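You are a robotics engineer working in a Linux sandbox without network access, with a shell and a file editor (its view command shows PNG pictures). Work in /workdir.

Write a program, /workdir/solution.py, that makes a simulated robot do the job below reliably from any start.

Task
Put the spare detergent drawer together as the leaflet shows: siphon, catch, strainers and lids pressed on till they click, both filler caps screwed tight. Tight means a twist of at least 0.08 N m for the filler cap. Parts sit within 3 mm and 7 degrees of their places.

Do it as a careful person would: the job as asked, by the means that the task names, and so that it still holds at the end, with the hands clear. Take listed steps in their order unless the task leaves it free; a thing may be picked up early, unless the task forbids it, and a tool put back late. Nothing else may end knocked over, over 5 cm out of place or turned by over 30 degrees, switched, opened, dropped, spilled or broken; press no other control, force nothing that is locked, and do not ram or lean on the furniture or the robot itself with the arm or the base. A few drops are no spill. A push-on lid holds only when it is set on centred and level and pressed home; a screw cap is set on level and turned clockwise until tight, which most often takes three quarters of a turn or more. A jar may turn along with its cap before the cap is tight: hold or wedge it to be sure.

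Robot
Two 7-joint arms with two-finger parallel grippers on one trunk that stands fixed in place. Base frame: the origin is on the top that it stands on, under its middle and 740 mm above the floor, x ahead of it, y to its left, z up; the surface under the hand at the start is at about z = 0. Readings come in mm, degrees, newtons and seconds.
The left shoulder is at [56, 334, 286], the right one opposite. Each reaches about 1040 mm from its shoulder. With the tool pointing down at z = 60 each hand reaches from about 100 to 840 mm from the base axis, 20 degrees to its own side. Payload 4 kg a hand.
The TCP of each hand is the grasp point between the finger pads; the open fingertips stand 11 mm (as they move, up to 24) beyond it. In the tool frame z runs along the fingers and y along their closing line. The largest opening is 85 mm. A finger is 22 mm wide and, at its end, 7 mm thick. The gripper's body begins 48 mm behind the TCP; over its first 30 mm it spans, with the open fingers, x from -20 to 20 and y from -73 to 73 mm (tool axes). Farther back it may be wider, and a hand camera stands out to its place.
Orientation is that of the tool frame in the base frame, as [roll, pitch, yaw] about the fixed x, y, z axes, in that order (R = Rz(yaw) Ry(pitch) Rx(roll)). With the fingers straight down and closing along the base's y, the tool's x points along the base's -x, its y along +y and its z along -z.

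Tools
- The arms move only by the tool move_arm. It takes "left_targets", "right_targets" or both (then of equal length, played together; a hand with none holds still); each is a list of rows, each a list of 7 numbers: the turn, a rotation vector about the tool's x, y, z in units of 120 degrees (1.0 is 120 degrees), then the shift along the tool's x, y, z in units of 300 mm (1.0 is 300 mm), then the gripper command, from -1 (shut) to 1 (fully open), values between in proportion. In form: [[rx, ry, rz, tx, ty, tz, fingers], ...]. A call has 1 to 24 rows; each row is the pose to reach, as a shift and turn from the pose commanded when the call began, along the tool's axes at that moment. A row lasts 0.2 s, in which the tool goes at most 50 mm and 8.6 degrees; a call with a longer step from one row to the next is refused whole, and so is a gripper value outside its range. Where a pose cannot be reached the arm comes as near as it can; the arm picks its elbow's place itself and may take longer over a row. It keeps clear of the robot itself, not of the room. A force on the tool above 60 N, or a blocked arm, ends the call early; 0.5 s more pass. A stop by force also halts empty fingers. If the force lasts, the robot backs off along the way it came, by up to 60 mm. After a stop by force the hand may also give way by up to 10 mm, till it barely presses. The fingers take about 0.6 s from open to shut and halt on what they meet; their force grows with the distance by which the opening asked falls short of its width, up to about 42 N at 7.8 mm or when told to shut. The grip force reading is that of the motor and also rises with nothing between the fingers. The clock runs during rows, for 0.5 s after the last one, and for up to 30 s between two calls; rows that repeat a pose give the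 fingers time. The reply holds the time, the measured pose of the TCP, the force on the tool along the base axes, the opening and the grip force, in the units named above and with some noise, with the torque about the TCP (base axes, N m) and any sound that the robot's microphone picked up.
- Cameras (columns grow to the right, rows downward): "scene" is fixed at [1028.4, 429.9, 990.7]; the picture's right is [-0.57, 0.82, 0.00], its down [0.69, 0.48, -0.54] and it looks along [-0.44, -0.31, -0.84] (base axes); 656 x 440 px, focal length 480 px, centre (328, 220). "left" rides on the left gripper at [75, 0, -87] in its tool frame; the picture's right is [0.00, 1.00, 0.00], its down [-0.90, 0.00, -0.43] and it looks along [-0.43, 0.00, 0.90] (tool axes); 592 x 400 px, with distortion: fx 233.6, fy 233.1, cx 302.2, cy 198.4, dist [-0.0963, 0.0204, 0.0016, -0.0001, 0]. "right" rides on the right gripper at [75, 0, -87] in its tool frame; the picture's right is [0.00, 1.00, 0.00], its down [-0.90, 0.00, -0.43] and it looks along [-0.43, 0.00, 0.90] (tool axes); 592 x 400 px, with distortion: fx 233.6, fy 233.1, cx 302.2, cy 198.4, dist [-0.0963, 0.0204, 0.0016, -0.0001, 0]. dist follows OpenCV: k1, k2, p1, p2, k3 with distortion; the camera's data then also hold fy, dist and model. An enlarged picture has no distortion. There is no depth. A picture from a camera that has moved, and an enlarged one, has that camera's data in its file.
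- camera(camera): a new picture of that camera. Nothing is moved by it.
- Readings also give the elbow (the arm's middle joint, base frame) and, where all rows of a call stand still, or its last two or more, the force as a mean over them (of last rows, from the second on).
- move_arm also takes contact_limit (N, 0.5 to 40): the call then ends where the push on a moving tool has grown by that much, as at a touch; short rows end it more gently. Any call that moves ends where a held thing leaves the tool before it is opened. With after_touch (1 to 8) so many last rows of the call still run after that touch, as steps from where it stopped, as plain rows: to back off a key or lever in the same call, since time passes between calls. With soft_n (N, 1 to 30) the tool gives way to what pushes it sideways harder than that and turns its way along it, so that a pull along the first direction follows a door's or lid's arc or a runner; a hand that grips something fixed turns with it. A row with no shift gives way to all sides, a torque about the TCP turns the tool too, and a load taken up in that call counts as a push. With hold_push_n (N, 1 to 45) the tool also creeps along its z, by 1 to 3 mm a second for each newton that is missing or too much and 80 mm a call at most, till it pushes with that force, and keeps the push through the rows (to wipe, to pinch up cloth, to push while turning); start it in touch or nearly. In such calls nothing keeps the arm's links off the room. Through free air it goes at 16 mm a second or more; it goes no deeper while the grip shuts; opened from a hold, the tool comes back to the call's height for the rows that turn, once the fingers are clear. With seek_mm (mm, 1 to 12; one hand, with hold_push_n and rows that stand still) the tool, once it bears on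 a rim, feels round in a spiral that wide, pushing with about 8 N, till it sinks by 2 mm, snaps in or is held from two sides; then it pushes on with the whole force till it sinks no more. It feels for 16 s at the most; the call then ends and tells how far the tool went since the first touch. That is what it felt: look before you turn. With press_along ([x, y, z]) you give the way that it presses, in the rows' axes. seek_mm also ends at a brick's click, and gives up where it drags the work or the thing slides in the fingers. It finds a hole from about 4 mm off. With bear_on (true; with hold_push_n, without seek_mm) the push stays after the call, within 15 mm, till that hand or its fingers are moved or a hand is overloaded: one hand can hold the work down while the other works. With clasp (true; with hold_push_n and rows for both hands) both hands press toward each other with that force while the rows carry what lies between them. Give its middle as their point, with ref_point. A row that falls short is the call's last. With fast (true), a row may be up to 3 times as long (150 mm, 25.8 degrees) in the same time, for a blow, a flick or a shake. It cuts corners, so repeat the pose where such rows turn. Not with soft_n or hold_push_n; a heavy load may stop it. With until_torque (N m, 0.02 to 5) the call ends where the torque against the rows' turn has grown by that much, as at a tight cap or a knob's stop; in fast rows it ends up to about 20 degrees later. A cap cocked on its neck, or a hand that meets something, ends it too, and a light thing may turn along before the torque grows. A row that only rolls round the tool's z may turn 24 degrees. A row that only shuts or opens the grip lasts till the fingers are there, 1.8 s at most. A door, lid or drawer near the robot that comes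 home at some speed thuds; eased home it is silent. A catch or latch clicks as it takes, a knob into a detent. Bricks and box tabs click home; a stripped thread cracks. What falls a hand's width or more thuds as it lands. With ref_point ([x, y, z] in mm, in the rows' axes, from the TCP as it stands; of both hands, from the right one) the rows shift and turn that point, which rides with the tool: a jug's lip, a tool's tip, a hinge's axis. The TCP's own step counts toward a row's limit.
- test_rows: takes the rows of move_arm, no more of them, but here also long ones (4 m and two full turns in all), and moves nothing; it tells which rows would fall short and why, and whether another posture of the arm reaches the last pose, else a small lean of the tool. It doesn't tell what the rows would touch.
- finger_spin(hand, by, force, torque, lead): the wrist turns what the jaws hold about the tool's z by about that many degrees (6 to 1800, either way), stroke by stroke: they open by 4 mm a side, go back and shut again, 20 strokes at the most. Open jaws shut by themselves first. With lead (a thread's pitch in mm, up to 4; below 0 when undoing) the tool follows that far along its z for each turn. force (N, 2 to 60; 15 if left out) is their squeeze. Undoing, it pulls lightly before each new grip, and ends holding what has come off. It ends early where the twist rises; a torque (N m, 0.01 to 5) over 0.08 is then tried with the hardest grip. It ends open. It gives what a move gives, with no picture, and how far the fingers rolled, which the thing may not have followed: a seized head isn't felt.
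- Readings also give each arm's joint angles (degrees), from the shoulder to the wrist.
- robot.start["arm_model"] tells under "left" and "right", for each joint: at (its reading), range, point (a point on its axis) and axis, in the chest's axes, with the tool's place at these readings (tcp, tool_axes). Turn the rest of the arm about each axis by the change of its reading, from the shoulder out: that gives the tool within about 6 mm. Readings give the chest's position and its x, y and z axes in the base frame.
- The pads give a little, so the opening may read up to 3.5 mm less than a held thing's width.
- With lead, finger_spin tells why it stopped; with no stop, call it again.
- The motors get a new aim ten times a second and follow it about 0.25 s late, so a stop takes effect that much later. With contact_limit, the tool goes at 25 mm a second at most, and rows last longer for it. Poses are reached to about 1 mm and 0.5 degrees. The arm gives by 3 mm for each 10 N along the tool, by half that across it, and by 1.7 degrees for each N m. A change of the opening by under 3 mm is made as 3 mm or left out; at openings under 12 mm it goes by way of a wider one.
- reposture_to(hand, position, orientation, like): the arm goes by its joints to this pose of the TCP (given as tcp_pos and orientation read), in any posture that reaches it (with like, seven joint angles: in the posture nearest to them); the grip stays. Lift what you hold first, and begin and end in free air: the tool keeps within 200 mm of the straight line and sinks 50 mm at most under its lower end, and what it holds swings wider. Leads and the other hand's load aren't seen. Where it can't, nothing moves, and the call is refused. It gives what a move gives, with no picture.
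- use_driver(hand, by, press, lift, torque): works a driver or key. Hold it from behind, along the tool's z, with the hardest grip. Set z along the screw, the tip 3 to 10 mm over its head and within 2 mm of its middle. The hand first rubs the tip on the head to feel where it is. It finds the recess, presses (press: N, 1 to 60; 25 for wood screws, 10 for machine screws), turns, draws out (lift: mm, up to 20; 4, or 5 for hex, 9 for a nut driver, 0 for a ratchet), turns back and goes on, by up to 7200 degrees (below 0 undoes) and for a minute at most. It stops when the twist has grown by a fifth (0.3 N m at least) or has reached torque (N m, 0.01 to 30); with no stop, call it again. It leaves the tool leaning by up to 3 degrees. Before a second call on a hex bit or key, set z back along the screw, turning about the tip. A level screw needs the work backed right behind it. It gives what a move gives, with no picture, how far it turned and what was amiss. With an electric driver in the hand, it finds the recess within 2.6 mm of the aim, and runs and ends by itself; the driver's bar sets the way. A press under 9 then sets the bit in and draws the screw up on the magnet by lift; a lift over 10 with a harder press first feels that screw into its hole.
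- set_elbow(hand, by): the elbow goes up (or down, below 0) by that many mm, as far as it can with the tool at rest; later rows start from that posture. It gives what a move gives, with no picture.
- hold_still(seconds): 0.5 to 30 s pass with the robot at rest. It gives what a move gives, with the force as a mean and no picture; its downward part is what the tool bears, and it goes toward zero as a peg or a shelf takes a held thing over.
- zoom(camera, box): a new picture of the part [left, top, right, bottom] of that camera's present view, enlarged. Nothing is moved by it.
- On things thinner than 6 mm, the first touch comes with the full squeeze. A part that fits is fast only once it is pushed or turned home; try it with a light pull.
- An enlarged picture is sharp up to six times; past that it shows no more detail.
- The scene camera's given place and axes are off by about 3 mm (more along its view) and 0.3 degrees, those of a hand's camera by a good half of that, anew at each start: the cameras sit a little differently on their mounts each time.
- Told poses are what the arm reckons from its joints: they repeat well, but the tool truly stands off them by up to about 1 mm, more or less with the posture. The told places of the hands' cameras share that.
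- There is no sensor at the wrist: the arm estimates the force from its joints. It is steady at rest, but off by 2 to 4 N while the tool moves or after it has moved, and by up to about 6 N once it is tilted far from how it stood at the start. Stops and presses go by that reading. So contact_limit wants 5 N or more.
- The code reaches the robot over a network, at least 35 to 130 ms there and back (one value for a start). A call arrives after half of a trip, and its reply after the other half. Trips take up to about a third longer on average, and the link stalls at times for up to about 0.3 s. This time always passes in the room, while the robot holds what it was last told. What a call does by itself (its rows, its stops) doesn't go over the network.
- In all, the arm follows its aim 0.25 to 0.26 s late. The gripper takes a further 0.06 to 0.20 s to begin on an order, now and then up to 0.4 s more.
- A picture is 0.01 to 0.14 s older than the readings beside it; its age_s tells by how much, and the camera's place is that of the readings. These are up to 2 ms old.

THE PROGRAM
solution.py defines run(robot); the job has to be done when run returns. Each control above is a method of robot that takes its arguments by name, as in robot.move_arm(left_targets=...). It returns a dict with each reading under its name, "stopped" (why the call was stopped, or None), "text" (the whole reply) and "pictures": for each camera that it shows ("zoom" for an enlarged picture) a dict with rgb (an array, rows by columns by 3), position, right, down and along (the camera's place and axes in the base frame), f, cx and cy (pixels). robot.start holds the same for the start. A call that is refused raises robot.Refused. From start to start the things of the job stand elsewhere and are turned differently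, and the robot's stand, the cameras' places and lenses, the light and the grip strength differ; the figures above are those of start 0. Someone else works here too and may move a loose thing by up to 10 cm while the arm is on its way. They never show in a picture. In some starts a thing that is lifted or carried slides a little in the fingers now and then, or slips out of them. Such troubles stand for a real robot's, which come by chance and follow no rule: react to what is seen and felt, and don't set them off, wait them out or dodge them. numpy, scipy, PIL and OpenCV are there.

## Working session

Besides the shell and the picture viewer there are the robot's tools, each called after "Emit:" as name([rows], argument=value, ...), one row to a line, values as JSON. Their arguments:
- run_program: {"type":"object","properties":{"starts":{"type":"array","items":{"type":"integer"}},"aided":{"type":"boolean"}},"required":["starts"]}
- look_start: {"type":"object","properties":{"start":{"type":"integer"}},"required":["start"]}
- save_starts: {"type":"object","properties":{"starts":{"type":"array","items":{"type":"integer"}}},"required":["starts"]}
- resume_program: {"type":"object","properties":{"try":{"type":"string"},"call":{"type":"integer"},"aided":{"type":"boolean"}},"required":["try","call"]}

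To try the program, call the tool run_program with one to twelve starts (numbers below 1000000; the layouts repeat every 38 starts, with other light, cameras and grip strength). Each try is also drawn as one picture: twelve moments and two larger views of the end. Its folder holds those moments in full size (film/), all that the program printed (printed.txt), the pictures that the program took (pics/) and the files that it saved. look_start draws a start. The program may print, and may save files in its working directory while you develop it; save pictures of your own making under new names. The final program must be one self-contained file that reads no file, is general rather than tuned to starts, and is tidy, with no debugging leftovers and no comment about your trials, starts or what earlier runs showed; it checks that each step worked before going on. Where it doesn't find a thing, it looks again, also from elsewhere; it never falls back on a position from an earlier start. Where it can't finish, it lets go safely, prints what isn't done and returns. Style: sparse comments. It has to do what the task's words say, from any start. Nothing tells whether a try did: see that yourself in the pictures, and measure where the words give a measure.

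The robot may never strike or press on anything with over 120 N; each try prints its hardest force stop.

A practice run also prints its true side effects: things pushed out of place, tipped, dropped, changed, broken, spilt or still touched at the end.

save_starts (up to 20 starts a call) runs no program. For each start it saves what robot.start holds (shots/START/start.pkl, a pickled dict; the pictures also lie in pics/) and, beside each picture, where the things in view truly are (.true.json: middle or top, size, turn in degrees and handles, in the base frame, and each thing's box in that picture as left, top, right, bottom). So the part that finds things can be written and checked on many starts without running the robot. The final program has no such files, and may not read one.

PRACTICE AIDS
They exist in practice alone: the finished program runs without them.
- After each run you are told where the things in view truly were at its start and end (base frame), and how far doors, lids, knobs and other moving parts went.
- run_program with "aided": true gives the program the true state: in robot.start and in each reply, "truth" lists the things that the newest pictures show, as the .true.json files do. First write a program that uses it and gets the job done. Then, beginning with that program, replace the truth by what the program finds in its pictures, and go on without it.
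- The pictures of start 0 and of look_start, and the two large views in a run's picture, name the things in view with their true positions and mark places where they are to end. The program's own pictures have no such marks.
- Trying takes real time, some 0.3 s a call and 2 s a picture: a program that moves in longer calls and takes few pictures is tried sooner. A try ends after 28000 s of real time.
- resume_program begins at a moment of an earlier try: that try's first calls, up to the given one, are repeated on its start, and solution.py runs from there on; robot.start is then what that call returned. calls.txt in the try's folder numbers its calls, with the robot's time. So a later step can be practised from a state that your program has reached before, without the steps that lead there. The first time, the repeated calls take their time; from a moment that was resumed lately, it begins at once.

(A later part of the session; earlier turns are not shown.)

```bash
cd /workdir && wc -l src/*.py dev/*.py && cat src/a_geometry.py src/b_parts.py
```

```text
  228 src/a_geometry.py
  255 src/b_parts.py
  189 src/c_vision.py
   87 src/d_arm.py
  112 src/e_hand.py
  287 src/f_plan.py
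  210 src/h_job.py
   47 dev/base0.py
    4 dev/build.py
   41 dev/e1.py
   31 dev/e2.py
   12 dev/e3.py
    1 dev/head.py
   18 dev/lib.py
   11 dev/setup.py
   42 dev/spy.py
   14 dev/truth.py
 1589 total
import functools
import itertools
import types

import cv2
import numpy as np
from scipy.ndimage import gaussian_filter1d
from scipy.sparse.csgraph import dijkstra
from scipy.spatial import ConvexHull, Delaunay
from scipy.spatial.transform import Rotation

X, Y, Z = np.eye(3)
CORNERS = np.array(list(itertools.product((-1.0, 1.0), repeat=3)))
PLAY = 4.0  # mm by which each finger opens off a part


# ---------------------------------------------------------------- poses

def unit(v):
    return v / (np.linalg.norm(v, axis=-1, keepdims=True) + 1e-12)


def turn(axis, degrees):
    return Rotation.from_rotvec(np.radians(degrees) * np.asarray(axis, float)).as_matrix()


def pose(R=None, p=(0, 0, 0)):
    T = np.eye(4)
    T[:3, :3] = np.eye(3) if R is None else R
    T[:3, 3] = p
    return T


def inverse(T):
    out = np.zeros_like(T)
    out[..., :3, :3] = np.swapaxes(T[..., :3, :3], -1, -2)
    out[..., :3, 3] = -np.einsum('...ji,...j->...i', T[..., :3, :3], T[..., :3, 3])
    out[..., 3, 3] = 1
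    return out


def apply(T, points):
    return np.asarray(points, float) @ T[:3, :3].T + T[:3, 3]


def shifted(T, by):
    out = T.copy()
    out[..., :3, 3] += by
    return out


def twisted(T, twist, about):
    """T shifted by twist[:3] and turned by the rotation vector twist[3:] about a point."""
    R = Rotation.from_rotvec(twist[3:]).as_matrix()
    return pose(R @ T[:3, :3], R @ (T[:3, 3] - about) + about + twist[:3])


def angle_between(A, B):
    trace = np.einsum('...ij,...ij->...', A[..., :3, :3], B[..., :3, :3])
    return np.degrees(np.arccos(np.clip((trace - 1) / 2, -1, 1)))


def aligned(a, b):
    """The smallest rotation that takes direction a to direction b."""
    axis = np.cross(a, b)
    if np.linalg.norm(axis) < 1e-9:
        axis = np.cross(a, X if abs(a[0]) < 0.9 else Y)
    return turn(unit(axis), np.degrees(np.arccos(np.clip(a @ b, -1, 1))))


# ---------------------------------------------------------------- shapes

class Boxes:
    """Oriented boxes, each swollen by a margin; the poses may carry one leading batch axis."""

    def __init__(self, poses, half, margin=0.0):
        self.poses, self.half = np.array(poses, float), np.array(half, float)
        self.margin = np.broadcast_to(margin, len(self.half))

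    def at(self, T, margin=0.0):
        return Boxes(T[..., None, :, :] @ self.poses, self.half, self.margin + margin)

    def __add__(self, other):
        return Boxes(np.concatenate([self.poses, other.poses], -3), np.r_[self.half, other.half],
                     np.r_[self.margin, other.margin])

    def flat(self):
        count = self.poses.size // (16 * len(self.half))
        return Boxes(self.poses.reshape(-1, 4, 4), np.tile(self.half, (count, 1)), np.tile(self.margin, count))

    def beyond(self, normals):
        """How far each member of the batch reaches along each normal."""
        poses = self.poses.reshape(-1, len(self.half), 4, 4)
        reach = (np.abs(normals @ poses[..., :3, :3]) * self.half[:, None]).sum(-1)
        return (poses[..., :3, 3] @ normals.T + reach + self.margin[:, None]).max(1)

    def gap(self, fixed, enough=20.0):
        """The least gap to some fixed boxes for each member of the batch, by separating axes."""
        poses = self.poses.reshape(-1, len(self.half), 4, 4)
        least = np.full(len(poses), enough)
        bulk = np.linalg.norm(self.half, axis=1) + self.margin + enough
        for back, half, margin in zip(inverse(fixed.poses), fixed.half, fixed.margin):
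            t = poses[..., :3, 3] @ back[:3, :3].T + back[:3, 3]
            n, a = np.nonzero((np.maximum(np.abs(t) - half, 0) ** 2).sum(-1) < (bulk + margin) ** 2)
            if not len(n):
                continue
            t, mine = t[n, a], self.half[a]
            edges = np.swapaxes(back[:3, :3] @ poses[n, a, :3, :3], 1, 2)
            nearest = t - (np.clip((edges @ t[..., None])[..., 0], -mine, mine)[:, None] @ edges)[:, 0]
            axes = np.concatenate([np.broadcast_to(np.eye(3), edges.shape), edges,
                                   unit(np.stack([t - np.clip(t, -half, half), nearest], 1))]
                                  + [unit(np.cross(edges, axis) + 1e-6) for axis in np.eye(3)], 1)
            apart = np.abs(axes @ t[..., None]) - np.abs(axes @ np.swapaxes(edges, 1, 2)) @ mine[..., None]
            apart = apart[..., 0] - np.abs(axes) @ half
            np.minimum.at(least, n, apart.max(1) - self.margin[a] - margin)
        return least


def balls(centres, radius):
    poses = np.tile(np.eye(4), np.shape(centres)[:-1] + (1, 1))
    poses[..., :3, 3] = centres
    return Boxes(poses, np.zeros((poses.shape[-3], 3)), radius)


class Solid:
    """A convex piece, its edges rounded by the given radius."""

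    def __init__(self, points, radius=0.0, axes=np.eye(3)):
        self.points, self.radius = np.asarray(points, float), radius
        hull = ConvexHull(self.points)
        _, first, face = np.unique(np.round(hull.equations, 4) + 0.0, axis=0,
                                   return_index=True, return_inverse=True)
        face = face.ravel()
        self.planes = hull.equations[first].copy()
        self.planes[:, 3] -= radius
        self.edges = []
        for i, corners in enumerate(hull.simplices):
            for k, j in enumerate(hull.neighbors[i]):
                if face[i] < face[j]:
                    a, b = self.points[np.delete(corners, k)]
                    self.edges.append((a, b, self.planes[face[i], :3], self.planes[face[j], :3]))
        along = self.points @ axes
        self.box = pose(axes, axes @ (along.min(0) + along.max(0)) / 2), np.ptp(along, axis=0) / 2 + radius

    def distance(self, points):
        return (points @ self.planes[:, :3].T + self.planes[:, 3]).max(-1)


def block(x, y, z, radius=0.0):
    spans = [(-s / 2, s / 2) if np.isscalar(s) else sorted(s) for s in (x, y, z)]
    return Solid(list(itertools.product(*[(a + radius, b - radius) for a, b in spans])), radius)


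def circle(diameter, z, at=(0, 0), sides=24):
    a = np.arange(sides) * 2 * np.pi / sides
    return np.c_[at[0] + diameter / 2 * np.cos(a), at[1] + diameter / 2 * np.sin(a), np.full(sides, float(z))]


def oblong(x, y, z, at=(0, 0)):
    return np.array([[at[0] + u * x / 2, at[1] + v * y / 2, z] for u, v in ((1, 1), (-1, 1), (-1, -1), (1, -1))])


def lathe(profile, at=(0, 0)):
    return Solid(np.vstack([circle(d, z, at) for d, z in profile]))


class Shape:
    """Convex solids plus lines drawn on them, with points sampled along all edges."""

    def __init__(self, solids, marks=(), step=3.0):
        self.solids = solids
        self.planes = np.vstack([s.planes for s in solids])
        self.first_plane = np.cumsum([0] + [len(s.planes) for s in solids[:-1]])
        self.corners = np.vstack([s.points for s in solids])
        self.low = np.min([s.points.min(0) - s.radius for s in solids], 0)
        self.high = np.max([s.points.max(0) + s.radius for s in solids], 0)
        self.middle = (self.low + self.high) / 2
        self.reach = np.linalg.norm(self.high - self.low) / 2
        self.boxes = Boxes(*zip(*(s.box for s in solids)))
        rows = []

        def sample(a, b, n1, n2, radius, crease, owner):
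            length = np.linalg.norm(b - a)
            count = max(1, int(round(length / step)))
            for t in (np.arange(count) + 0.5) / count:
                rows.append(np.r_[a + t * (b - a), (b - a) / length, n1, n2, radius, crease, length / count, owner])

        for index, solid in enumerate(solids):
            for a, b, n1, n2 in solid.edges:
                sample(a, b, n1, n2, solid.radius, n1 @ n2 < 0.9 and solid.radius < 1.1, index)
        rows = np.array(rows)
        open_edge = np.ones(len(rows), bool)
        for n, other in ((rows[:, 6:9], rows[:, 9:12]), (rows[:, 9:12], rows[:, 6:9])):
            inward = -unit(other - n * (other * n).sum(1, keepdims=True))
            probe = rows[:, :3] + n * (rows[:, 12:13] + 0.1) + 0.2 * inward
            open_edge &= np.min([s.distance(probe) for s in solids], 0) > 0
        rows = list(rows[open_edge])
        for loop, normal in marks:
            for a, b in zip(loop, np.roll(loop, -1, 0)):
                n = unit((a + b) / 2 - loop.mean(0)) if normal is None else np.asarray(normal, float)
                sample(a, b, n, n, 0.0, True, -1)
        rows = np.array(rows)
        self.at, self.along, self.n1, self.n2 = rows[:, :3], rows[:, 3:6], rows[:, 6:9], rows[:, 9:12]
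        self.radius, self.crease, self.length = rows[:, 12], rows[:, 13] > 0, rows[:, 14]
        self.foreign = rows[:, 15:16] != np.arange(len(solids))

    def hides(self, eye, points, counted=True, slack=0.3):
        """Which points (shape frame) lie behind the shape as seen from eye."""
        near = self.planes[:, :3] @ eye + self.planes[:, 3] + slack
        far = points @ self.planes[:, :3].T + self.planes[:, 3] + slack
        cut = near / np.where(np.abs(near - far) < 1e-9, 1e-9, near - far)
        enter = np.where(near > 0, np.where(far < 0, cut, 2.0), 0.0)
        leave = np.where((near <= 0) & (far > 0), cut, 1.0)
        crossed = np.maximum.reduceat(enter, self.first_plane, 1) < np.minimum.reduceat(leave, self.first_plane, 1)
        return (crossed & counted).any(1)

    def edges_from(self, eye):
        """The edge points seen from eye: place, direction, outward normal, length, on the outline or not."""
        ray = unit(eye - self.at)
        f1, f2 = (self.n1 * ray).sum(1) > 0, (self.n2 * ray).sum(1) > 0
        rim = f1 != f2
        across = np.cross(self.along, ray)
        keep = (rim | (self.crease & f1 & f2)) & (np.linalg.norm(across, axis=1) > 0.2)
        out = unit(across) * np.where((across * (self.n1 + self.n2)).sum(1) < 0, -1, 1)[:, None]
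        at = self.at + np.where(rim[:, None], out, unit(self.n1 + self.n2)) * self.radius[:, None]
        keep[keep] = ~self.hides(eye, at[keep], self.foreign[keep])
        length = self.length * np.linalg.norm(across, axis=1)
        return at[keep], self.along[keep], out[keep], length[keep], rim[keep]


# ---------------------------------------------------------------- the gripper and the things (mm)

def fingertip(opening):
    """How far the fingertips stand beyond the TCP."""
    return np.sqrt(57.5 ** 2 - (opening / 2 - 5.7) ** 2) - 33


def pad_spans(opening, play=0.0):
    tip = fingertip(opening)
    return [(22, (s * opening / 2, s * (opening / 2 + play + thick)), (tip - 38, tip - short))
            for s in (1, -1) for thick, short in ((7, 0), (13.5, 6.5))]


@functools.cache
def finger_shape(opening):
    """What the gripper hides from a camera."""
    tip, y = fingertip(opening), opening / 2
    outline = [(y, tip - 36), (y + 15, tip - 36), (y + 35, tip - 44), (min(y, 8), -58), (73, -70), (73, -97), (8, -97)]
    links = [Solid([(x, s * y, z) for x in (-19, 19) for y, z in outline]) for s in (1, -1)]
    return Shape([block(*span) for span in pad_spans(opening)] + links + [block(46, 70, (-100, -47))], step=20)


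@functools.cache
def gripper_boxes(opening, play=PLAY):
    """The room that the gripper needs while it opens from a hold, with a safety margin."""
    tip, wide = fingertip(opening), opening + 2 * play
    spans = pad_spans(opening, play) + [
        (31, wide + 30, (tip - 44, tip - 36)), (36, wide + 66, (tip - 56, tip - 43)),
        (40, min(146, wide + 90), (tip - 72, tip - 56)), (40, 146, (-97, tip - 72)), (76, 84, (-185, -78)),
        ((37, 99), 30, (-125, -81)), ((-57, -30), 36, (-119, -80)), ((33, 80), 92, (-162, -141))]
    return Boxes(*zip(*(block(*span).box for span in spans)), [0.8] * 4 + [1.5, 2, 3, 4, 3, 5, 4, 5])


def pad_shape(opening):
    """The two finger pads, to find the camera's place by."""
    tip, bend = fingertip(opening), np.radians(np.linspace(0, 90, 5))
    outline = np.r_[np.c_[6.2 + 4.7 * np.cos(bend), tip - 4.7 + 4.7 * np.sin(bend)], [[10.9, tip - 37.2]]]
    pads = [Solid([(u * x, s * (opening / 2 + y), z) for x, z in outline for u in (1, -1) for y in (0, 6.6)])
            for s in (1, -1)]
    seams = [(np.array([(10.9, s * (opening / 2 + 1.5), tip - z) for z in (4.7, 37.2)]), X) for s in (1, -1)]
    return Shape(pads, seams, 1)


def holds(shape, zone, across, up, floors, places=(0,), cost=0.0, steepest=60, spins=(0,)):
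    """Grasps that close across a zone, leaning from the up direction, the pads' lowest corner on a floor."""
    low, high = np.array([(-s / 2, s / 2) if np.isscalar(s) else s for s in zone], float).T
    side, middle, width = np.cross(up, across), (low + high) / 2, (high - low) @ np.abs(across)
    grid = np.array(list(itertools.product(*(np.arange(a, b + 0.1) if not n else [(a + b) / 2]
                                             for a, b, n in zip(low, high, across)))))
    offsets = np.array([0, -2, 2, -4, 4, -6, 6, -8, 8, -10, 10])
    for place, floor, angle, way in itertools.product(places, floors, range(-steepest, steepest + 1, 15), (1, -1)):
        ahead = turn(across, angle) @ -up
        R = np.c_[np.cross(way * across, ahead), way * across, ahead]
        tips = middle + (place + offsets[:, None]) * side + (floor + 11 * abs(ahead @ side) - middle @ up) * up
        tools = np.array([pose(R, tip - fingertip(width) * ahead) for tip in tips])
        costs = np.where(gripper_boxes(width + 2).at(tools).gap(shape.boxes) > 0, 0.04 * np.abs(offsets), np.inf)
        for k, tip in enumerate(tips):
            pad = (grid - tip) @ R
            pad = pad[(np.abs(pad[:, 0]) < 9.6) & (pad[:, 2] < -1) & (pad[:, 2] > -36)]
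            span = np.linalg.norm(np.ptp(pad, axis=0)) if len(pad) else 0
            costs[k] += 30 / span if span > 5 else np.inf
        if np.isfinite(costs.min()):
            for spin_ in spins:
                yield pose(turn(Z, spin_)) @ tools[costs.argmin()], width, cost + costs.min() + 0.02 * abs(place)


def chroma(rgb):
    logs = np.log(np.asarray(rgb, np.float32) + 6)
    return logs[..., 0] - logs[..., 1], logs[..., 2] - logs[..., 1]


def hue(angle, full, width):
    """How much pixels, balanced so that the table is grey 100, look like a colour (0 to 1)."""
    c, s = np.float32(np.cos(np.radians(angle))), np.float32(np.sin(np.radians(angle)))

    def likeness(rgb):
        a, b = chroma(rgb)
        along, aside = a * c + b * s, b * c - a * s
        return np.clip(along / full, 0, 1) * np.exp(-(aside / (0.04 + width * np.abs(along))) ** 2)
    return likeness


def white(rgb):
    level = np.log(np.asarray(rgb, np.float32).mean(-1) / 70 + 0.01)
    return np.clip(level, 0, 1) * np.clip(2 - np.hypot(*chroma(rgb)) / 0.15, 0, 1)


blue, pink, orange = hue(146, 0.45, 0.25), hue(10, 0.3, 0.3), hue(-54, 0.65, 0.3)
green, pale_green = hue(217, 0.45, 0.2), hue(236, 0.18, 0.25)


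class Grasps:
    """Tool poses in a thing's frame, with their widths and costs."""

    def __init__(self, rows):
        self.poses, self.widths, self.costs = (np.array(column) for column in zip(*rows))


class Kind:
    """A sort of thing: shape, colour, symmetry about z, ways to lie (the usual one first) and grasps."""

    def __init__(self, shape, tint, turns=1, downs=(-Z,), zones=(), coloured=None):
        self.shape, self.tint, self.turns, self.coloured = shape, tint, turns, coloured or shape
        self.symmetries = np.array([pose(turn(Z, 360 * k / turns)) for k in range(turns)])
        self.rests = [pose(aligned(unit(np.array(down, float)), -Z)) for down in downs]
        for rest in self.rests:
            rest[:2, 3] = -apply(rest, shape.middle)[:2]
            rest[2, 3] = max(solid.radius - apply(rest, solid.points)[:, 2].min() for solid in shape.solids)
        self.zones = zones

    def grasps(self):
        return Grasps(row for zone in self.zones for row in holds(self.shape, *zone))


def peg(x, y, top, tip, at=(0, 0)):
    return Solid(np.vstack([oblong(x, y, top, at), oblong(x, y, tip + 2, at), oblong(x - 2.4, y, tip, at)]))


def tray_kind():
    solids = [block(170, 200, (0, 3)), block((29, 83), (44.5, 47.5), (1, 45)), block(24, (80, 99), (1, 45)),
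              lathe([(10, 1), (10, 36.5), (7, 38)], (56.25, 72.25))]
    marks = [(oblong(12.8, 8.8, 45, (0, 89)), Z)]
    for s in (1, -1):
        solids += [block((85 * s, 82 * s), 200, (0, 45)), block(170, (100 * s, 97 * s), (0, 45)),
                   block((27.5 * s, 30.5 * s), 198, (1, 45)), block((46 * s, 64 * s), (-116, -99), (0, 40))]
        solids += [block((23.6 * s, 29 * s), y, (1, 43)) for y in ((-15.4, -12.6), (-7.4, -4.6))]
        marks.append((oblong(9.1, 9.1, 40, (55 * s, -108.1)), Z))
    return Kind(Shape(solids, marks), white, zones=[
        ((40, (-100, -97), (5, 45)), Y, Z, (22,), (0,), 2, 30),
        *((((x - 1.5, x + 1.5), (-80, 30), (5, 45)), X, Z, (22,), (-50, 50), 0, 30) for x in (29, -29))])


def flap_kind():
    shape = Shape([block(38, 22, (0, 4), 1), block(54, 4, (0.5, 40), 0.5), block(24, 12, (40, 64), 1.5)], step=2)
    faces, sides = (22, 12, (41, 63)), (24, 10, (41, 63))
    return Kind(shape, blue, 2, (-Z, (0, -12, 1)), [(faces, Y, Z, (44,)), (sides, X, Z, (44,), (0,), 0.3),
                                                    (sides, X, Y, (-4.5,), (0,), 0.5)])


def catch_kind():
    shape = Shape([block(26, 18, (0, 16), 3), peg(12, 8, 1, -16)], step=1.5)
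    long_way, short_way, stem = (26, 12, (3, 13)), (20, 18, (3, 13)), (12, 8, (-15, -3))
    return Kind(shape, orange, 2, (-Y, -X, Z, (0, -3, -1), (-7, 0, -3)), [
        (long_way, X, Z, (1.8,)), (short_way, Y, Z, (1.8,), (0,), 0.3),
        (long_way, X, Y, (-7.5,)), ((8, 8, (-16, 16)), Z, Y, (-7.5,), (0,), 2),
        (short_way, Y, X, (-9,)), (long_way, X, -Z, (-14,)),
        (stem, X, Y, (-7.5,), (4.5,), 0.5, 30), (stem, Y, X, (-9,), (-4.5,), 1, 0), (stem, X, -Z, (3,), (0,), 0, 0)])


def tube_kind(diameter, length, tint, bands=()):
    profile = [(diameter, 0), (diameter, length - 2), (diameter - 4, length)]
    marks = [(circle(diameter, z), None) for z in bands] + [(circle(diameter / 2 + 1, 0), -Z)]
    ends = Shape([lathe([profile[0], (diameter, bands[0])]), lathe([(diameter, bands[1])] + profile[1:])]) if bands else None
    line, table = (diameter, 0, (0, length - 2)), 1.5 - diameter / 2
    return Kind(Shape([lathe(profile)], marks, 1.5), tint, 24, (-Y, -Z, Z), [
        (line, X, Z, (length - 17, length - 23), (0,), 0, 30), (line, X, -Z, (-17,), (0,), 0, 30),
        (line, X, Y, (table,), (8 - length / 2, 0, length / 2 - 9)),
        ((12, 12, (0, length)), Z, Y, (table,), (0,), 2)], ends)


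def tank_kind(length, tint):
    solids = [block(48, length - 2, (0, 3)), lathe([(8, 2), (8, 15.5), (6, 16.5)])]
    for s in (1, -1):
        solids += [block((25 * s, 22 * s), length - 2, (0, 60), 1.2),
                   block(48, (s * length / 2, s * (length / 2 - 3)), (0, 60), 1.2)]
    sides, places = (50, 110, (0, 60)), (0, -length / 5, length / 5)
    return Kind(Shape(solids), tint, 2, (-Z, -X, Z), [
        (sides, X, Z, (44,), places, 0, 45), (sides, X, -Z, (-18,), places, 0, 30),
        (((22, 25), 110, (0, 60)), Z, X, (8,), places, 1, 30)])


def lid_kind(length, tint):
    plug = np.vstack([oblong(43, length - 7, 6), oblong(43, length - 7, 2), oblong(39, length - 7, 0)])
    shape = Shape([block(50, length, (5, 9.6), 1), Solid(plug), lathe([(24, 6), (24, 21.3), (22, 22.3)])],
                  [(circle(18, 22.3), Z)])
    neck, plate, places = (0, 24, (10, 21)), (50, 130, (6, 9)), (0, -45, 45)
    return Kind(shape, tint, 2, (-Z, Z, (-6, 0, 7)), [
        (neck, Y, Z, (11,), (0,), 0, 45), (neck, Y, Z, (11,), (0,), 0.7, 45, (45, 90, 135)),
        (plate, X, Z, (1.5,), places, 3), (plate, X, -Z, (-15,), places, 1, 30)])


def cap_kind():
    shape, line = Shape([lathe([(34, 0), (34, 14), (30.4, 16)])], [(circle(25.5, 0), -Z)], 2), (34, 0, (0, 14))
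    return Kind(shape, white, 24, (-Z, Z, -Y), [(line, X, Z, (1.8,)), (line, X, -Z, (-14.2,)), (line, X, Y, (-9,))])


def front_kind():
    solids = [block(180, (-12, 0), (0, 74), 2), block(112, (-26, -9), (0, 12), 2)]
    for x in (55, -55):
        solids += [block((x - 8, x + 8), (-2, 14), (39, 46), 0.8), peg(8, 8, 41, 18.3, (x, 9.3))]
    edges = (120, (-10, -2), (0, 74))
    return Kind(Shape(solids), pale_green, 1, (-Z, (0, -62, 14), Y), [
        ((130, (-12, 0), (20, 72)), Y, Z, (48,), (0, -30, 30)),
        (edges, Z, Y, (-11,), (0, -28, 28), 2, 30), (edges, Z, -Y, (-4,), (0, -28, 28), 2, 30)])


def leaflet_kind():
    lean = turn(X, 63.1)
    panel = Solid(block(420, 297, 2).points @ lean.T + (0, -29.3, 133), axes=lean)
    prop = Solid([(x, y, z) for x in (-205, 205) for y, z in ((-94, 0), (96, 0), (-26, 130))], axes=lean)
    return Kind(Shape([panel, prop], step=8), white, coloured=Shape([panel], step=8))


class Thing:
    """A thing in the room. Its pose is kept relative to what bears it: a hand, another thing or the table."""

    def __init__(self, name, kind, parent=None, seat=(0, 0, 0), entry=0.0, joint='loose'):
        self.name, self.kind, self.shape = name, kind, kind.shape
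        self.parent, self.seat, self.entry, self.joint = parent, pose(p=seat), entry, joint
        self.base = self.local = None
        self.fast = False

    @property
    def T(self):
        return self.local if self.base is None else self.base.T @ self.local

    @property
    def known(self):
        return self.local is not None

    @property
    def middle(self):
        return apply(self.T, self.shape.middle)

    @property
    def home(self):
        return self.parent.T @ self.seat

    def put(self, T, base=None):
        self.base, self.local = base, T if base is None else inverse(base.T) @ T

    def forget(self):
        self.base = self.local = None
        self.fast = False


def the_things():
    """The leaflet, the tray and the parts in the leaflet's order; entry is how deep each goes into its seat."""
    tray, strainer, cap = Thing('tray', tray_kind()), tube_kind(18, 48, white, (8, 34)), cap_kind()
    sides = (('detergent', 192, blue, (-56.25, 0, 3)), ('softener', 140, pink, (56.25, -26.25, 3)))
    tanks = [Thing(f'{name} tank', tank_kind(length, tint), tray, seat, 42) for name, length, tint, seat in sides]
    lids = [Thing(f'{name} lid', lid_kind(length, tint), tank, (0, 0, 55), 5, 'click')
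            for (name, length, tint, _), tank in zip(sides, tanks)]
    return Thing('leaflet', leaflet_kind()), tray, [
        Thing('powder flap', flap_kind(), tray, (0, -10, 3), 42),
        Thing('release catch', catch_kind(), tray, (0, 89, 45), 16, 'click'),
        Thing('siphon cap', tube_kind(22, 60, green), tray, (56.25, 72.25, 3), 35, 'click'),
        *tanks,
        *(Thing(f'strainer of the {tank.name}', strainer, tank, (0, 0, 3), 13.5, 'click') for tank in tanks),
        *lids,
        *(Thing(f'filler cap of the {lid.name}', cap, lid, (0, 0, 9.6), 12.7, 'screw') for lid in lids),
        Thing('drawer front', front_kind(), tray, (0, -117.4, 1), 20.7)]
```

```bash
cd /workdir && cat src/c_vision.py src/d_arm.py src/e_hand.py
```

```text
# ---------------------------------------------------------------- pictures and edge fitting

class View:
    """An undistorted picture with its camera's pose."""

    def __init__(self, picture, mount=np.eye(4), blockers=(), balance=(1, 1, 1)):
        axes = np.array([picture['right'], picture['down'], picture['along']], float).T
        self.told = pose(Rotation.from_matrix(axes).as_matrix(), picture['position'])
        self.T = self.told @ mount
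        self.f, self.centre = picture['f'], np.array([picture['cx'], picture['cy']]) - 0.5
        self.rgb = np.asarray(picture['rgb'], np.float32) * np.float32(balance)
        self.size = np.array(self.rgb.shape[1::-1])
        self.blockers = list(blockers)
        self.blurs = {}

    @property
    def eye(self):
        return self.T[:3, 3]

    def project(self, points):
        q = (points - self.eye) @ self.T[:3, :3]
        depth = np.maximum(q[..., 2], 1e-3)
        return self.centre + self.f * q[..., :2] / depth[..., None], depth

    def rays(self, pixels):
        q = (np.asarray(pixels, float) - self.centre) / self.f
        return unit(np.concatenate([q, np.ones(q.shape[:-1] + (1,))], -1) @ self.T[:3, :3].T)

    def on_level(self, pixels, z):
        rays = self.rays(pixels)
        return self.eye + rays * ((z - self.eye[2]) / np.minimum(rays[..., 2], -1e-3))[..., None]

    def inside(self, pixels, border=2):
        return ((pixels > border) & (pixels < self.size - 1 - border)).all(-1)

    def sees(self, points, others=()):
        seen = self.inside(self.project(points)[0])
        for shape, T in self.blockers + list(others):
            back = inverse(T)
            eye, local = apply(back, self.eye), apply(back, points)
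            ray = local - eye
            t = np.clip(ray @ (shape.middle - eye) / (ray * ray).sum(1), 0, 1)
            near = seen & (np.linalg.norm(eye + t[:, None] * ray - shape.middle, axis=1) < shape.reach)
            if near.any():
                seen[near] = ~shape.hides(eye, local[near])
        return seen

    def colours(self, pixels, blur=0.8):
        blur = round(blur * 2) / 2 or 0.5
        if blur not in self.blurs:
            self.blurs[blur] = cv2.GaussianBlur(self.rgb, (0, 0), blur)
        flat = np.asarray(pixels, np.float32).reshape(len(pixels), -1, 2)
        found = cv2.remap(self.blurs[blur], flat, None, cv2.INTER_LINEAR, borderMode=cv2.BORDER_REPLICATE)
        return found.reshape(np.shape(pixels)[:-1] + (3,))


def edge_peaks(view, pixels, normals, reach, tint, outline):
    """Along each normal: the offsets (px) and strengths of the four clearest edges."""
    step = max(0.75, reach / 24)
    count = int(np.ceil(reach / step)) + 4
    offsets = np.arange(-count, count + 1) * step
    lines = pixels[:, None] + normals[:, None] * offsets[:, None]
    aside = normals[:, None, ::-1] * (1, -1) * max(1.5, step)
    profile = sum(view.colours(lines + k * aside, max(1.0, 0.6 * step)) for k in (-1, 0, 1)) / 3
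    inner, outer = profile[:, :-4], profile[:, 4:]
    change = gaussian_filter1d(profile, 0.8, axis=1, order=1)[:, 2:-2] * 4
    grey = change.mean(-1)
    slope = np.sqrt(grey ** 2 + 3 * ((change - grey[..., None]) ** 2).sum(-1))
    contrast = slope / ((inner + outer).mean(-1) / 2 + 25)
    left, mid, right = slope[:, :-2], slope[:, 1:-1], slope[:, 2:]
    where = offsets[3:-3] + step * np.clip(0.5 * (left - right) / np.minimum(left - 2 * mid + right, -1e-6), -1, 1)
    contrast = contrast[:, 1:-1]
    strength = ((mid > left) & (mid >= right)) * contrast ** 2 / (contrast ** 2 + 0.045 ** 2)
    strength *= np.clip(contrast / (0.3 * contrast.max(1, keepdims=True) + 1e-6), 0.3, 1)
    if tint is not None:
        fall = np.clip(0.5 + (tint(inner) - tint(outer))[:, 1:-1] * 3, 0, 1)
        strength *= np.where(outline[:, None], 0.3 + 0.7 * fall, 0.65)
    best = np.argsort(-strength, axis=1)[:, :4]
    return np.take_along_axis(where, best, 1), np.take_along_axis(strength, best, 1)


class Edges:
    """A shape's visible edge points in some views, with the picture edges found near them (mm)."""

    def __init__(self, shape, T, views, reach, tint=None, others=(), most=260):
        parts = []
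        about = apply(T, shape.middle)
        for index, view in enumerate(views):
            at, along, out, length, rim = shape.edges_from(apply(inverse(T), view.eye))
            at, along, out = apply(T, at), along @ T[:3, :3].T, out @ T[:3, :3].T
            keep = np.flatnonzero(view.sees(at, others) & (at[:, 2] > -3))
            if len(keep) < 4:
                continue
            thin = max(1.0, len(keep) / most)
            keep = keep[(np.arange(int(len(keep) / thin)) * thin).astype(int)]
            at, along, out, length, rim = at[keep], along[keep], out[keep], length[keep] * thin, rim[keep]
            pixels, depth = view.project(at)
            normal = unit(view.project(at + 0.1 * along)[0] - pixels)[:, ::-1] * (1, -1)
            moved = (view.project(at + 0.1 * out)[0] - pixels) * 10
            scale = (normal * moved).sum(1)
            normal, scale = normal * np.sign(scale)[:, None], np.abs(scale)
            pixel = 1 / np.median(scale)
            offsets, strength = edge_peaks(view, pixels, normal, max(4.0, reach / pixel), tint, rim)
            parts.append((at, out, length, offsets / scale[:, None], strength,
                          np.full(len(at), pixel), np.full(len(at), index)))
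        self.count = sum(len(p[0]) for p in parts)
        if self.count:
            self.at, self.out, self.length, self.offsets, self.strength, self.pixel, self.view = (
                np.concatenate(c) for c in zip(*parts))
            self.gain = np.c_[self.out, np.cross(self.at - about, self.out)]
            self.weight = self.length / self.length.sum()

    def support(self, moves, width):
        """How well each row of moves (mm along the normals) puts the points on picture edges."""
        miss = (self.offsets.astype(np.float32) - moves[..., None].astype(np.float32)) / width[:, None].astype(np.float32)
        return (self.strength.astype(np.float32) / (1 + miss * miss) ** 2).max(-1) @ self.weight

    def matches(self, moves, width):
        miss = self.offsets - moves[:, None]
        worth = self.strength / (1 + (miss / width[:, None]) ** 2) ** 2
        best = worth.argmax(1)[:, None]
        return np.take_along_axis(miss, best, 1)[:, 0], np.take_along_axis(worth, best, 1)[:, 0]


class Fit:
    def __init__(self, T, score=0.0, seen=0.0, covariance=None):
        self.T, self.score, self.seen, self.covariance = T, score, seen, covariance


def spread(shift=(0, 0, 0), swing=(0, 0, 0), axes=np.eye(3)):
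    """Standard deviations (mm, degrees) along and about some axes, as columns of twists."""
    columns = np.zeros((6, 6))
    columns[:3, :3] = axes * np.broadcast_to(shift, 3)
    columns[3:, 3:] = axes * np.radians(np.broadcast_to(swing, 3))
    return columns[:, np.abs(columns).sum(0) > 0]


def fit(shape, start, views, prior, tint=None, others=(), wobble=0.0, search=True):
    """Move a shape from its start pose, within the prior, until its edges lie on those of the views.

    Each view may stand off its reckoned place by about wobble mm.
    """
    about = apply(start, shape.middle)
    size = prior.shape[1]
    lever = np.r_[1, 1, 1, [0.8 * shape.reach] * 3]
    reach = 2.5 * np.sqrt(((prior * lever[:, None]) ** 2).sum(1)).max() + 2 * wobble
    x = np.zeros(size + (3 * len(views) if wobble else 0))
    random = np.random.default_rng(1)
    fine = 0
    for stage in range(8):
        edges = Edges(shape, twisted(start, prior @ x[:size], about), views, reach, tint, others)
        if edges.count < 8:
            return Fit(start)
        gain = edges.gain @ prior
        floor = np.maximum(1.3 * edges.pixel, 0.3)
        if search and reach > 4 * np.median(floor) + 2 * wobble:
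            mean, cloud = np.zeros(size), random.normal(size=(150 * size, size))
            cloud *= min(1.3, 0.5 * reach / (np.abs(gain).sum(1).mean() / 2 + 1e-6))
            for shrink in (4, 6, 9):
                tries = np.vstack([np.zeros(size), mean, mean + cloud])
                worth = edges.support(tries @ gain.T, np.maximum(floor + wobble, reach / shrink))
                worth -= 0.002 * ((tries + x[:size]) ** 2).sum(1)
                elite = tries[np.argsort(-worth)[:4 * size]]
                mean = elite[0]
                cloud = random.normal(size=(100 * size, len(elite))) @ (elite - elite.mean(0)) / np.sqrt(len(elite))
        else:
            mean = np.zeros(size)
        if wobble:
            mine = edges.view[:, None] == np.arange(len(views))
            gain = np.c_[gain, (mine[:, :, None] * edges.out[:, None] * wobble).reshape(edges.count, -1)]
        step = np.r_[mean, x[size:]]
        base = np.r_[x[:size], np.zeros(len(x) - size)]
        noise = np.maximum(0.6 * edges.pixel, 0.1)
        for shrink in (4, 5, 6, 8, 10, 12):
            miss, worth = edges.matches(gain @ step, np.maximum(floor, reach / shrink))
            weight = worth * edges.weight * 16 * np.sqrt(len(views)) / noise ** 2
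            information = (gain.T * weight) @ gain + np.eye(len(x))
            step += np.linalg.solve(information, gain.T @ (weight * miss) - base - step)
        x = base + step
        least = 4 * np.median(floor) + 2 * wobble
        fine += reach <= least
        if fine == 2:
            break
        reach = max(reach / 2.5, 0.99 * least)
    score = edges.matches(gain @ step, 1.5 * floor)[1] @ edges.weight
    covariance = prior @ np.linalg.inv(information)[:size, :size] @ prior.T
    return Fit(twisted(start, prior @ x[:size], about), score, edges.length.sum() / len(views), covariance)


# ---------------------------------------------------------------- arm kinematics

def spin(axis, radians):
    return Rotation.from_rotvec(np.asarray(radians)[..., None] * axis).as_matrix()


def wrap(degrees):
    return (degrees + 180) % 360 - 180


class Arm:
    """Batch kinematics of one arm, from the model that the robot gives."""

    def __init__(self, model, chest):
        points, axes = apply(chest, model['point']), unit(np.array(model['axis']) @ chest[:3, :3].T)
        tool = chest @ pose(Rotation.from_matrix(np.array(model['tool_axes']).T).as_matrix(), model['tcp'])
        for j, reading in enumerate(model['at']):
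            undo = twisted(np.eye(4), np.r_[0, 0, 0, -np.radians(reading) * axes[j]], points[j])
            points[j + 1:], axes[j + 1:] = apply(undo, points[j + 1:]), axes[j + 1:] @ undo[:3, :3].T
            tool = undo @ tool
        self.points, self.axes, self.tool = points, axes, tool
        self.limits = np.array(model['range'], float)
        self.shoulder = np.r_[points[0, :2], points[1, 2]]
        self.upper, self.fore, self.hand = np.diff([points[1, 2], points[3, 2], points[5, 2], tool[2, 3]])
        self.sense = np.sign(axes.sum(1))

    def forward(self, q):
        """Joint points, joint axes and tool poses for rows of joint angles."""
        q = np.radians(np.atleast_2d(q))
        R, p = np.tile(np.eye(3), (len(q), 1, 1)), np.zeros((len(q), 3))
        points, axes = [], []
        for j in range(7):
            points.append(R @ self.points[j] + p)
            axes.append(R @ self.axes[j])
            R = R @ spin(self.axes[j], q[:, j])
            p = points[-1] - R @ self.points[j]
        T = np.tile(np.eye(4), (len(q), 1, 1))
        T[:, :3, :3], T[:, :3, 3] = R @ self.tool[:3, :3], R @ self.tool[:3, 3] + p
        return np.stack(points, 1), np.stack(axes, 1), T

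    def follow(self, q, T, rounds=4):
        """Joint angles near q that reach the poses T, and whether they do."""
        q = np.array(np.atleast_2d(q), float)
        for k in range(rounds + 1):
            points, axes, now = self.forward(q)
            swing = Rotation.from_matrix(T[..., :3, :3] @ np.swapaxes(now[:, :3, :3], 1, 2)).as_rotvec()
            error = np.c_[(T[..., :3, 3] - now[:, :3, 3]) / 400, swing]
            if k < rounds:
                J = np.concatenate([np.cross(axes, now[:, None, :3, 3] - points) / 400, axes], 2)
                pull = np.linalg.solve(np.swapaxes(J, 1, 2) @ J + 1e-4 * np.eye(6), error[..., None])
                q += np.clip(np.degrees((J @ pull)[..., 0]), -20, 20)
        return q, np.abs(error).max(1) < 0.003

    def postures(self, T, swivel):
        """Elbow-up joint angles for tool poses, the elbow swung aside by swivel degrees."""
        reach = T[:, :3, 3] - self.hand * T[:, :3, 2] - self.shoulder
        d = np.clip(np.linalg.norm(reach, axis=1), self.upper - self.fore + 1, self.upper + self.fore - 1)
        u = unit(reach)
        up = unit(Z - u * u[:, 2:])
        swivel = np.radians(swivel)[:, None]
        side = np.cos(swivel) * up + np.sin(swivel) * np.cross(u, up)
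        lift = np.arccos((self.upper ** 2 + d * d - self.fore ** 2) / (2 * self.upper * d))[:, None]
        bend = np.arccos((d * d - self.upper ** 2 - self.fore ** 2) / (2 * self.upper * self.fore))
        z, x = np.cos(lift) * u + np.sin(lift) * side, np.sin(lift) * u - np.cos(lift) * side
        upper = np.stack([x, np.cross(z, x), z], 2)
        wrist = np.swapaxes(upper @ spin(Y, bend), 1, 2) @ T[:, :3, :3] @ self.tool[:3, :3].T

        def euler(R):
            return np.c_[np.arctan2(R[:, 1, 2], R[:, 0, 2]), np.arccos(np.clip(R[:, 2, 2], -1, 1)),
                         np.arctan2(R[:, 2, 1], -R[:, 2, 0])]

        return wrap(np.degrees(np.c_[euler(upper), bend, euler(wrist)]) * self.sense)

    def links(self, q):
        """Balls round the arm's links, and the tool poses."""
        points, _, T = self.forward(q)
        shoulder, elbow, wrist = points[:, 1], points[:, 3], points[:, 5]
        centres = ([shoulder + t * (elbow - shoulder) for t in np.linspace(0.35, 1, 6)]
                   + [elbow + t * (wrist - elbow) for t in np.linspace(1 / 6, 1, 6)]
                   + [wrist + d * T[:, :3, 2] for d in (45, 90)])
        return balls(np.stack(centres, 1), [62] * 6 + [54] * 6 + [48] * 2), T

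    def room(self, q):
        """Degrees left to the nearest joint limit."""
        return np.minimum(q - self.limits[:, 0], self.limits[:, 1] - q).min(-1)


# ---------------------------------------------------------------- one hand of the robot

CAMERA = pose(np.c_[Y, turn(Y, -25.5) @ -X, turn(Y, -25.5) @ Z], (75, 0, -87))


class Trouble(Exception):
    """A step did not go as planned."""


class Hand:
    def __init__(self, robot, name):
        start = robot.start
        self.robot, self.name, self.other = robot, name, None
        self.arm = Arm(start['arm_model'][name], pose(np.array(start['chest axes']).T, start['chest position']))
        self.lens = start['pictures'][name]
        self.mount, self.balance = np.eye(4), np.ones(3)
        self.load, self.fingers = None, 1.0
        self.read(start)
        self.aim = self.T

    def read(self, reply):
        angles, position, self.q, self.opening, self.force = (
            np.array(reply[f'{self.name}_{key}'], float)
            for key in ('orientation', 'tcp_pos', 'joint angles', 'opening', 'force'))
        self.T = pose(Rotation.from_euler('xyz', angles, degrees=True).as_matrix(), position)

    def call(self, tool, aim=None, **arguments):
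        """Run a tool of the robot and keep track of the pose that it is commanded to."""
        try:
            reply = getattr(self.robot, tool)(**arguments)
        except self.robot.Refused as refusal:
            raise Trouble(f'{tool} was refused: {refusal}')
        self.read(reply)
        self.other.read(reply)
        self.aim = aim if aim is not None and not reply['stopped'] and self.is_at(aim, 1.5) else self.T
        return reply

    def is_at(self, T, slack):
        return np.linalg.norm(T[:3, 3] - self.T[:3, 3]) < slack and angle_between(T, self.T) < slack

    def rows(self, T, step=40.0, stay=0):
        change = inverse(self.aim) @ T
        swing = Rotation.from_matrix(change[:3, :3]).as_rotvec(degrees=True)
        count = int(max(np.linalg.norm(change[:3, 3]) / step, np.linalg.norm(swing) / 7)) + 1
        shares = np.minimum(np.arange(1, min(count + stay, 24) + 1) / min(count, 24), 1)
        return [[*map(float, share * np.r_[swing / 120, change[:3, 3] / 300]), self.fingers] for share in shares]

    def feel(self, T, step=40.0, stay=0, **options):
        """A straight move that may end early."""
        return self.call('move_arm', T, **{f'{self.name}_targets': self.rows(T, step, stay)}, **options)

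    def move(self, T, step=40.0, **options):
        self.expect(self.feel(T, step, **options), T)

    def expect(self, reply, T):
        if reply['stopped'] or not self.is_at(T, 4):
            raise Trouble(f'the {self.name} hand did not arrive: {reply["stopped"] or "out of reach"}')

    def set_fingers(self, opening):
        self.fingers = float(np.clip(opening / 42.5 - 1, -1, 1))

    def grip(self, opening):
        self.set_fingers(opening)
        return self.feel(self.aim)

    def swing(self, goal):
        """Go to a posture on a straight line in joint space, in pieces that keep the tool near its chord."""
        shares = np.linspace(0, 1, 9)[:, None]
        path = self.q + shares * (goal - self.q)
        tools = self.arm.forward(path)[2]
        places = tools[:, :3, 3]
        bow = np.linalg.norm(places - places[0] - shares * (places[-1] - places[0]), axis=1).max()
        if bow > 150 or places[:, 2].min() < places[[0, -1], 2].min() - 30:
            self.swing(path[4])
            return self.swing(goal)
        angles = Rotation.from_matrix(tools[-1, :3, :3]).as_euler('xyz', degrees=True)
        self.expect(self.call('reposture_to', tools[-1], hand=self.name, position=places[-1].tolist(),
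                              orientation=angles.tolist(), like=goal.tolist()), tools[-1])

    def boxes(self):
        """The gripper and its load, in the tool frame."""
        gripper = gripper_boxes(int(min(max(self.opening, 0), 85)))
        return gripper + self.load.shape.boxes.at(self.load.local, 2) if self.load else gripper

    def body(self, q):
        links, T = self.arm.links(q)
        return links + self.boxes().at(T)

    def blockers(self):
        held = [(self.load.shape, self.load.T)] if self.load else []
        return [(finger_shape(int(min(max(self.opening, 0), 85))), self.T)] + held

    def look(self, points=None):
        """A picture from the hand's camera, enlarged round some points or whole."""
        size = np.array(self.lens['rgb'].shape[1::-1], float)
        low, high = np.zeros(2), size
        if points is not None:
            local = apply(inverse(self.T @ CAMERA @ self.mount), points)
            flat = np.clip(local[:, :2] / np.maximum(local[:, 2:], 1), -1.4, 1.4)
            r2 = (flat ** 2).sum(1, keepdims=True)
            bent = flat * (1 + self.lens['dist'][0] * r2 + self.lens['dist'][1] * r2 ** 2)
            pixels = np.clip(bent * self.lens['f'] + (self.lens['cx'], self.lens['cy']), 0, size)
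            half = size / 2 * max((np.ptp(pixels, axis=0) / size).max(), 1 / 6)
            middle = np.clip((pixels.min(0) + pixels.max(0)) / 2, half, size - half)
            low, high = middle - half, middle + half
        picture = self.robot.zoom(camera=self.name, box=np.r_[low, high].round(1).tolist())['pictures']['zoom']
        view = View(picture, self.mount, balance=self.balance)
        self.T = view.told @ inverse(CAMERA)
        view.blockers = self.blockers()[:1] + self.other.blockers()[:1]
        return view
```

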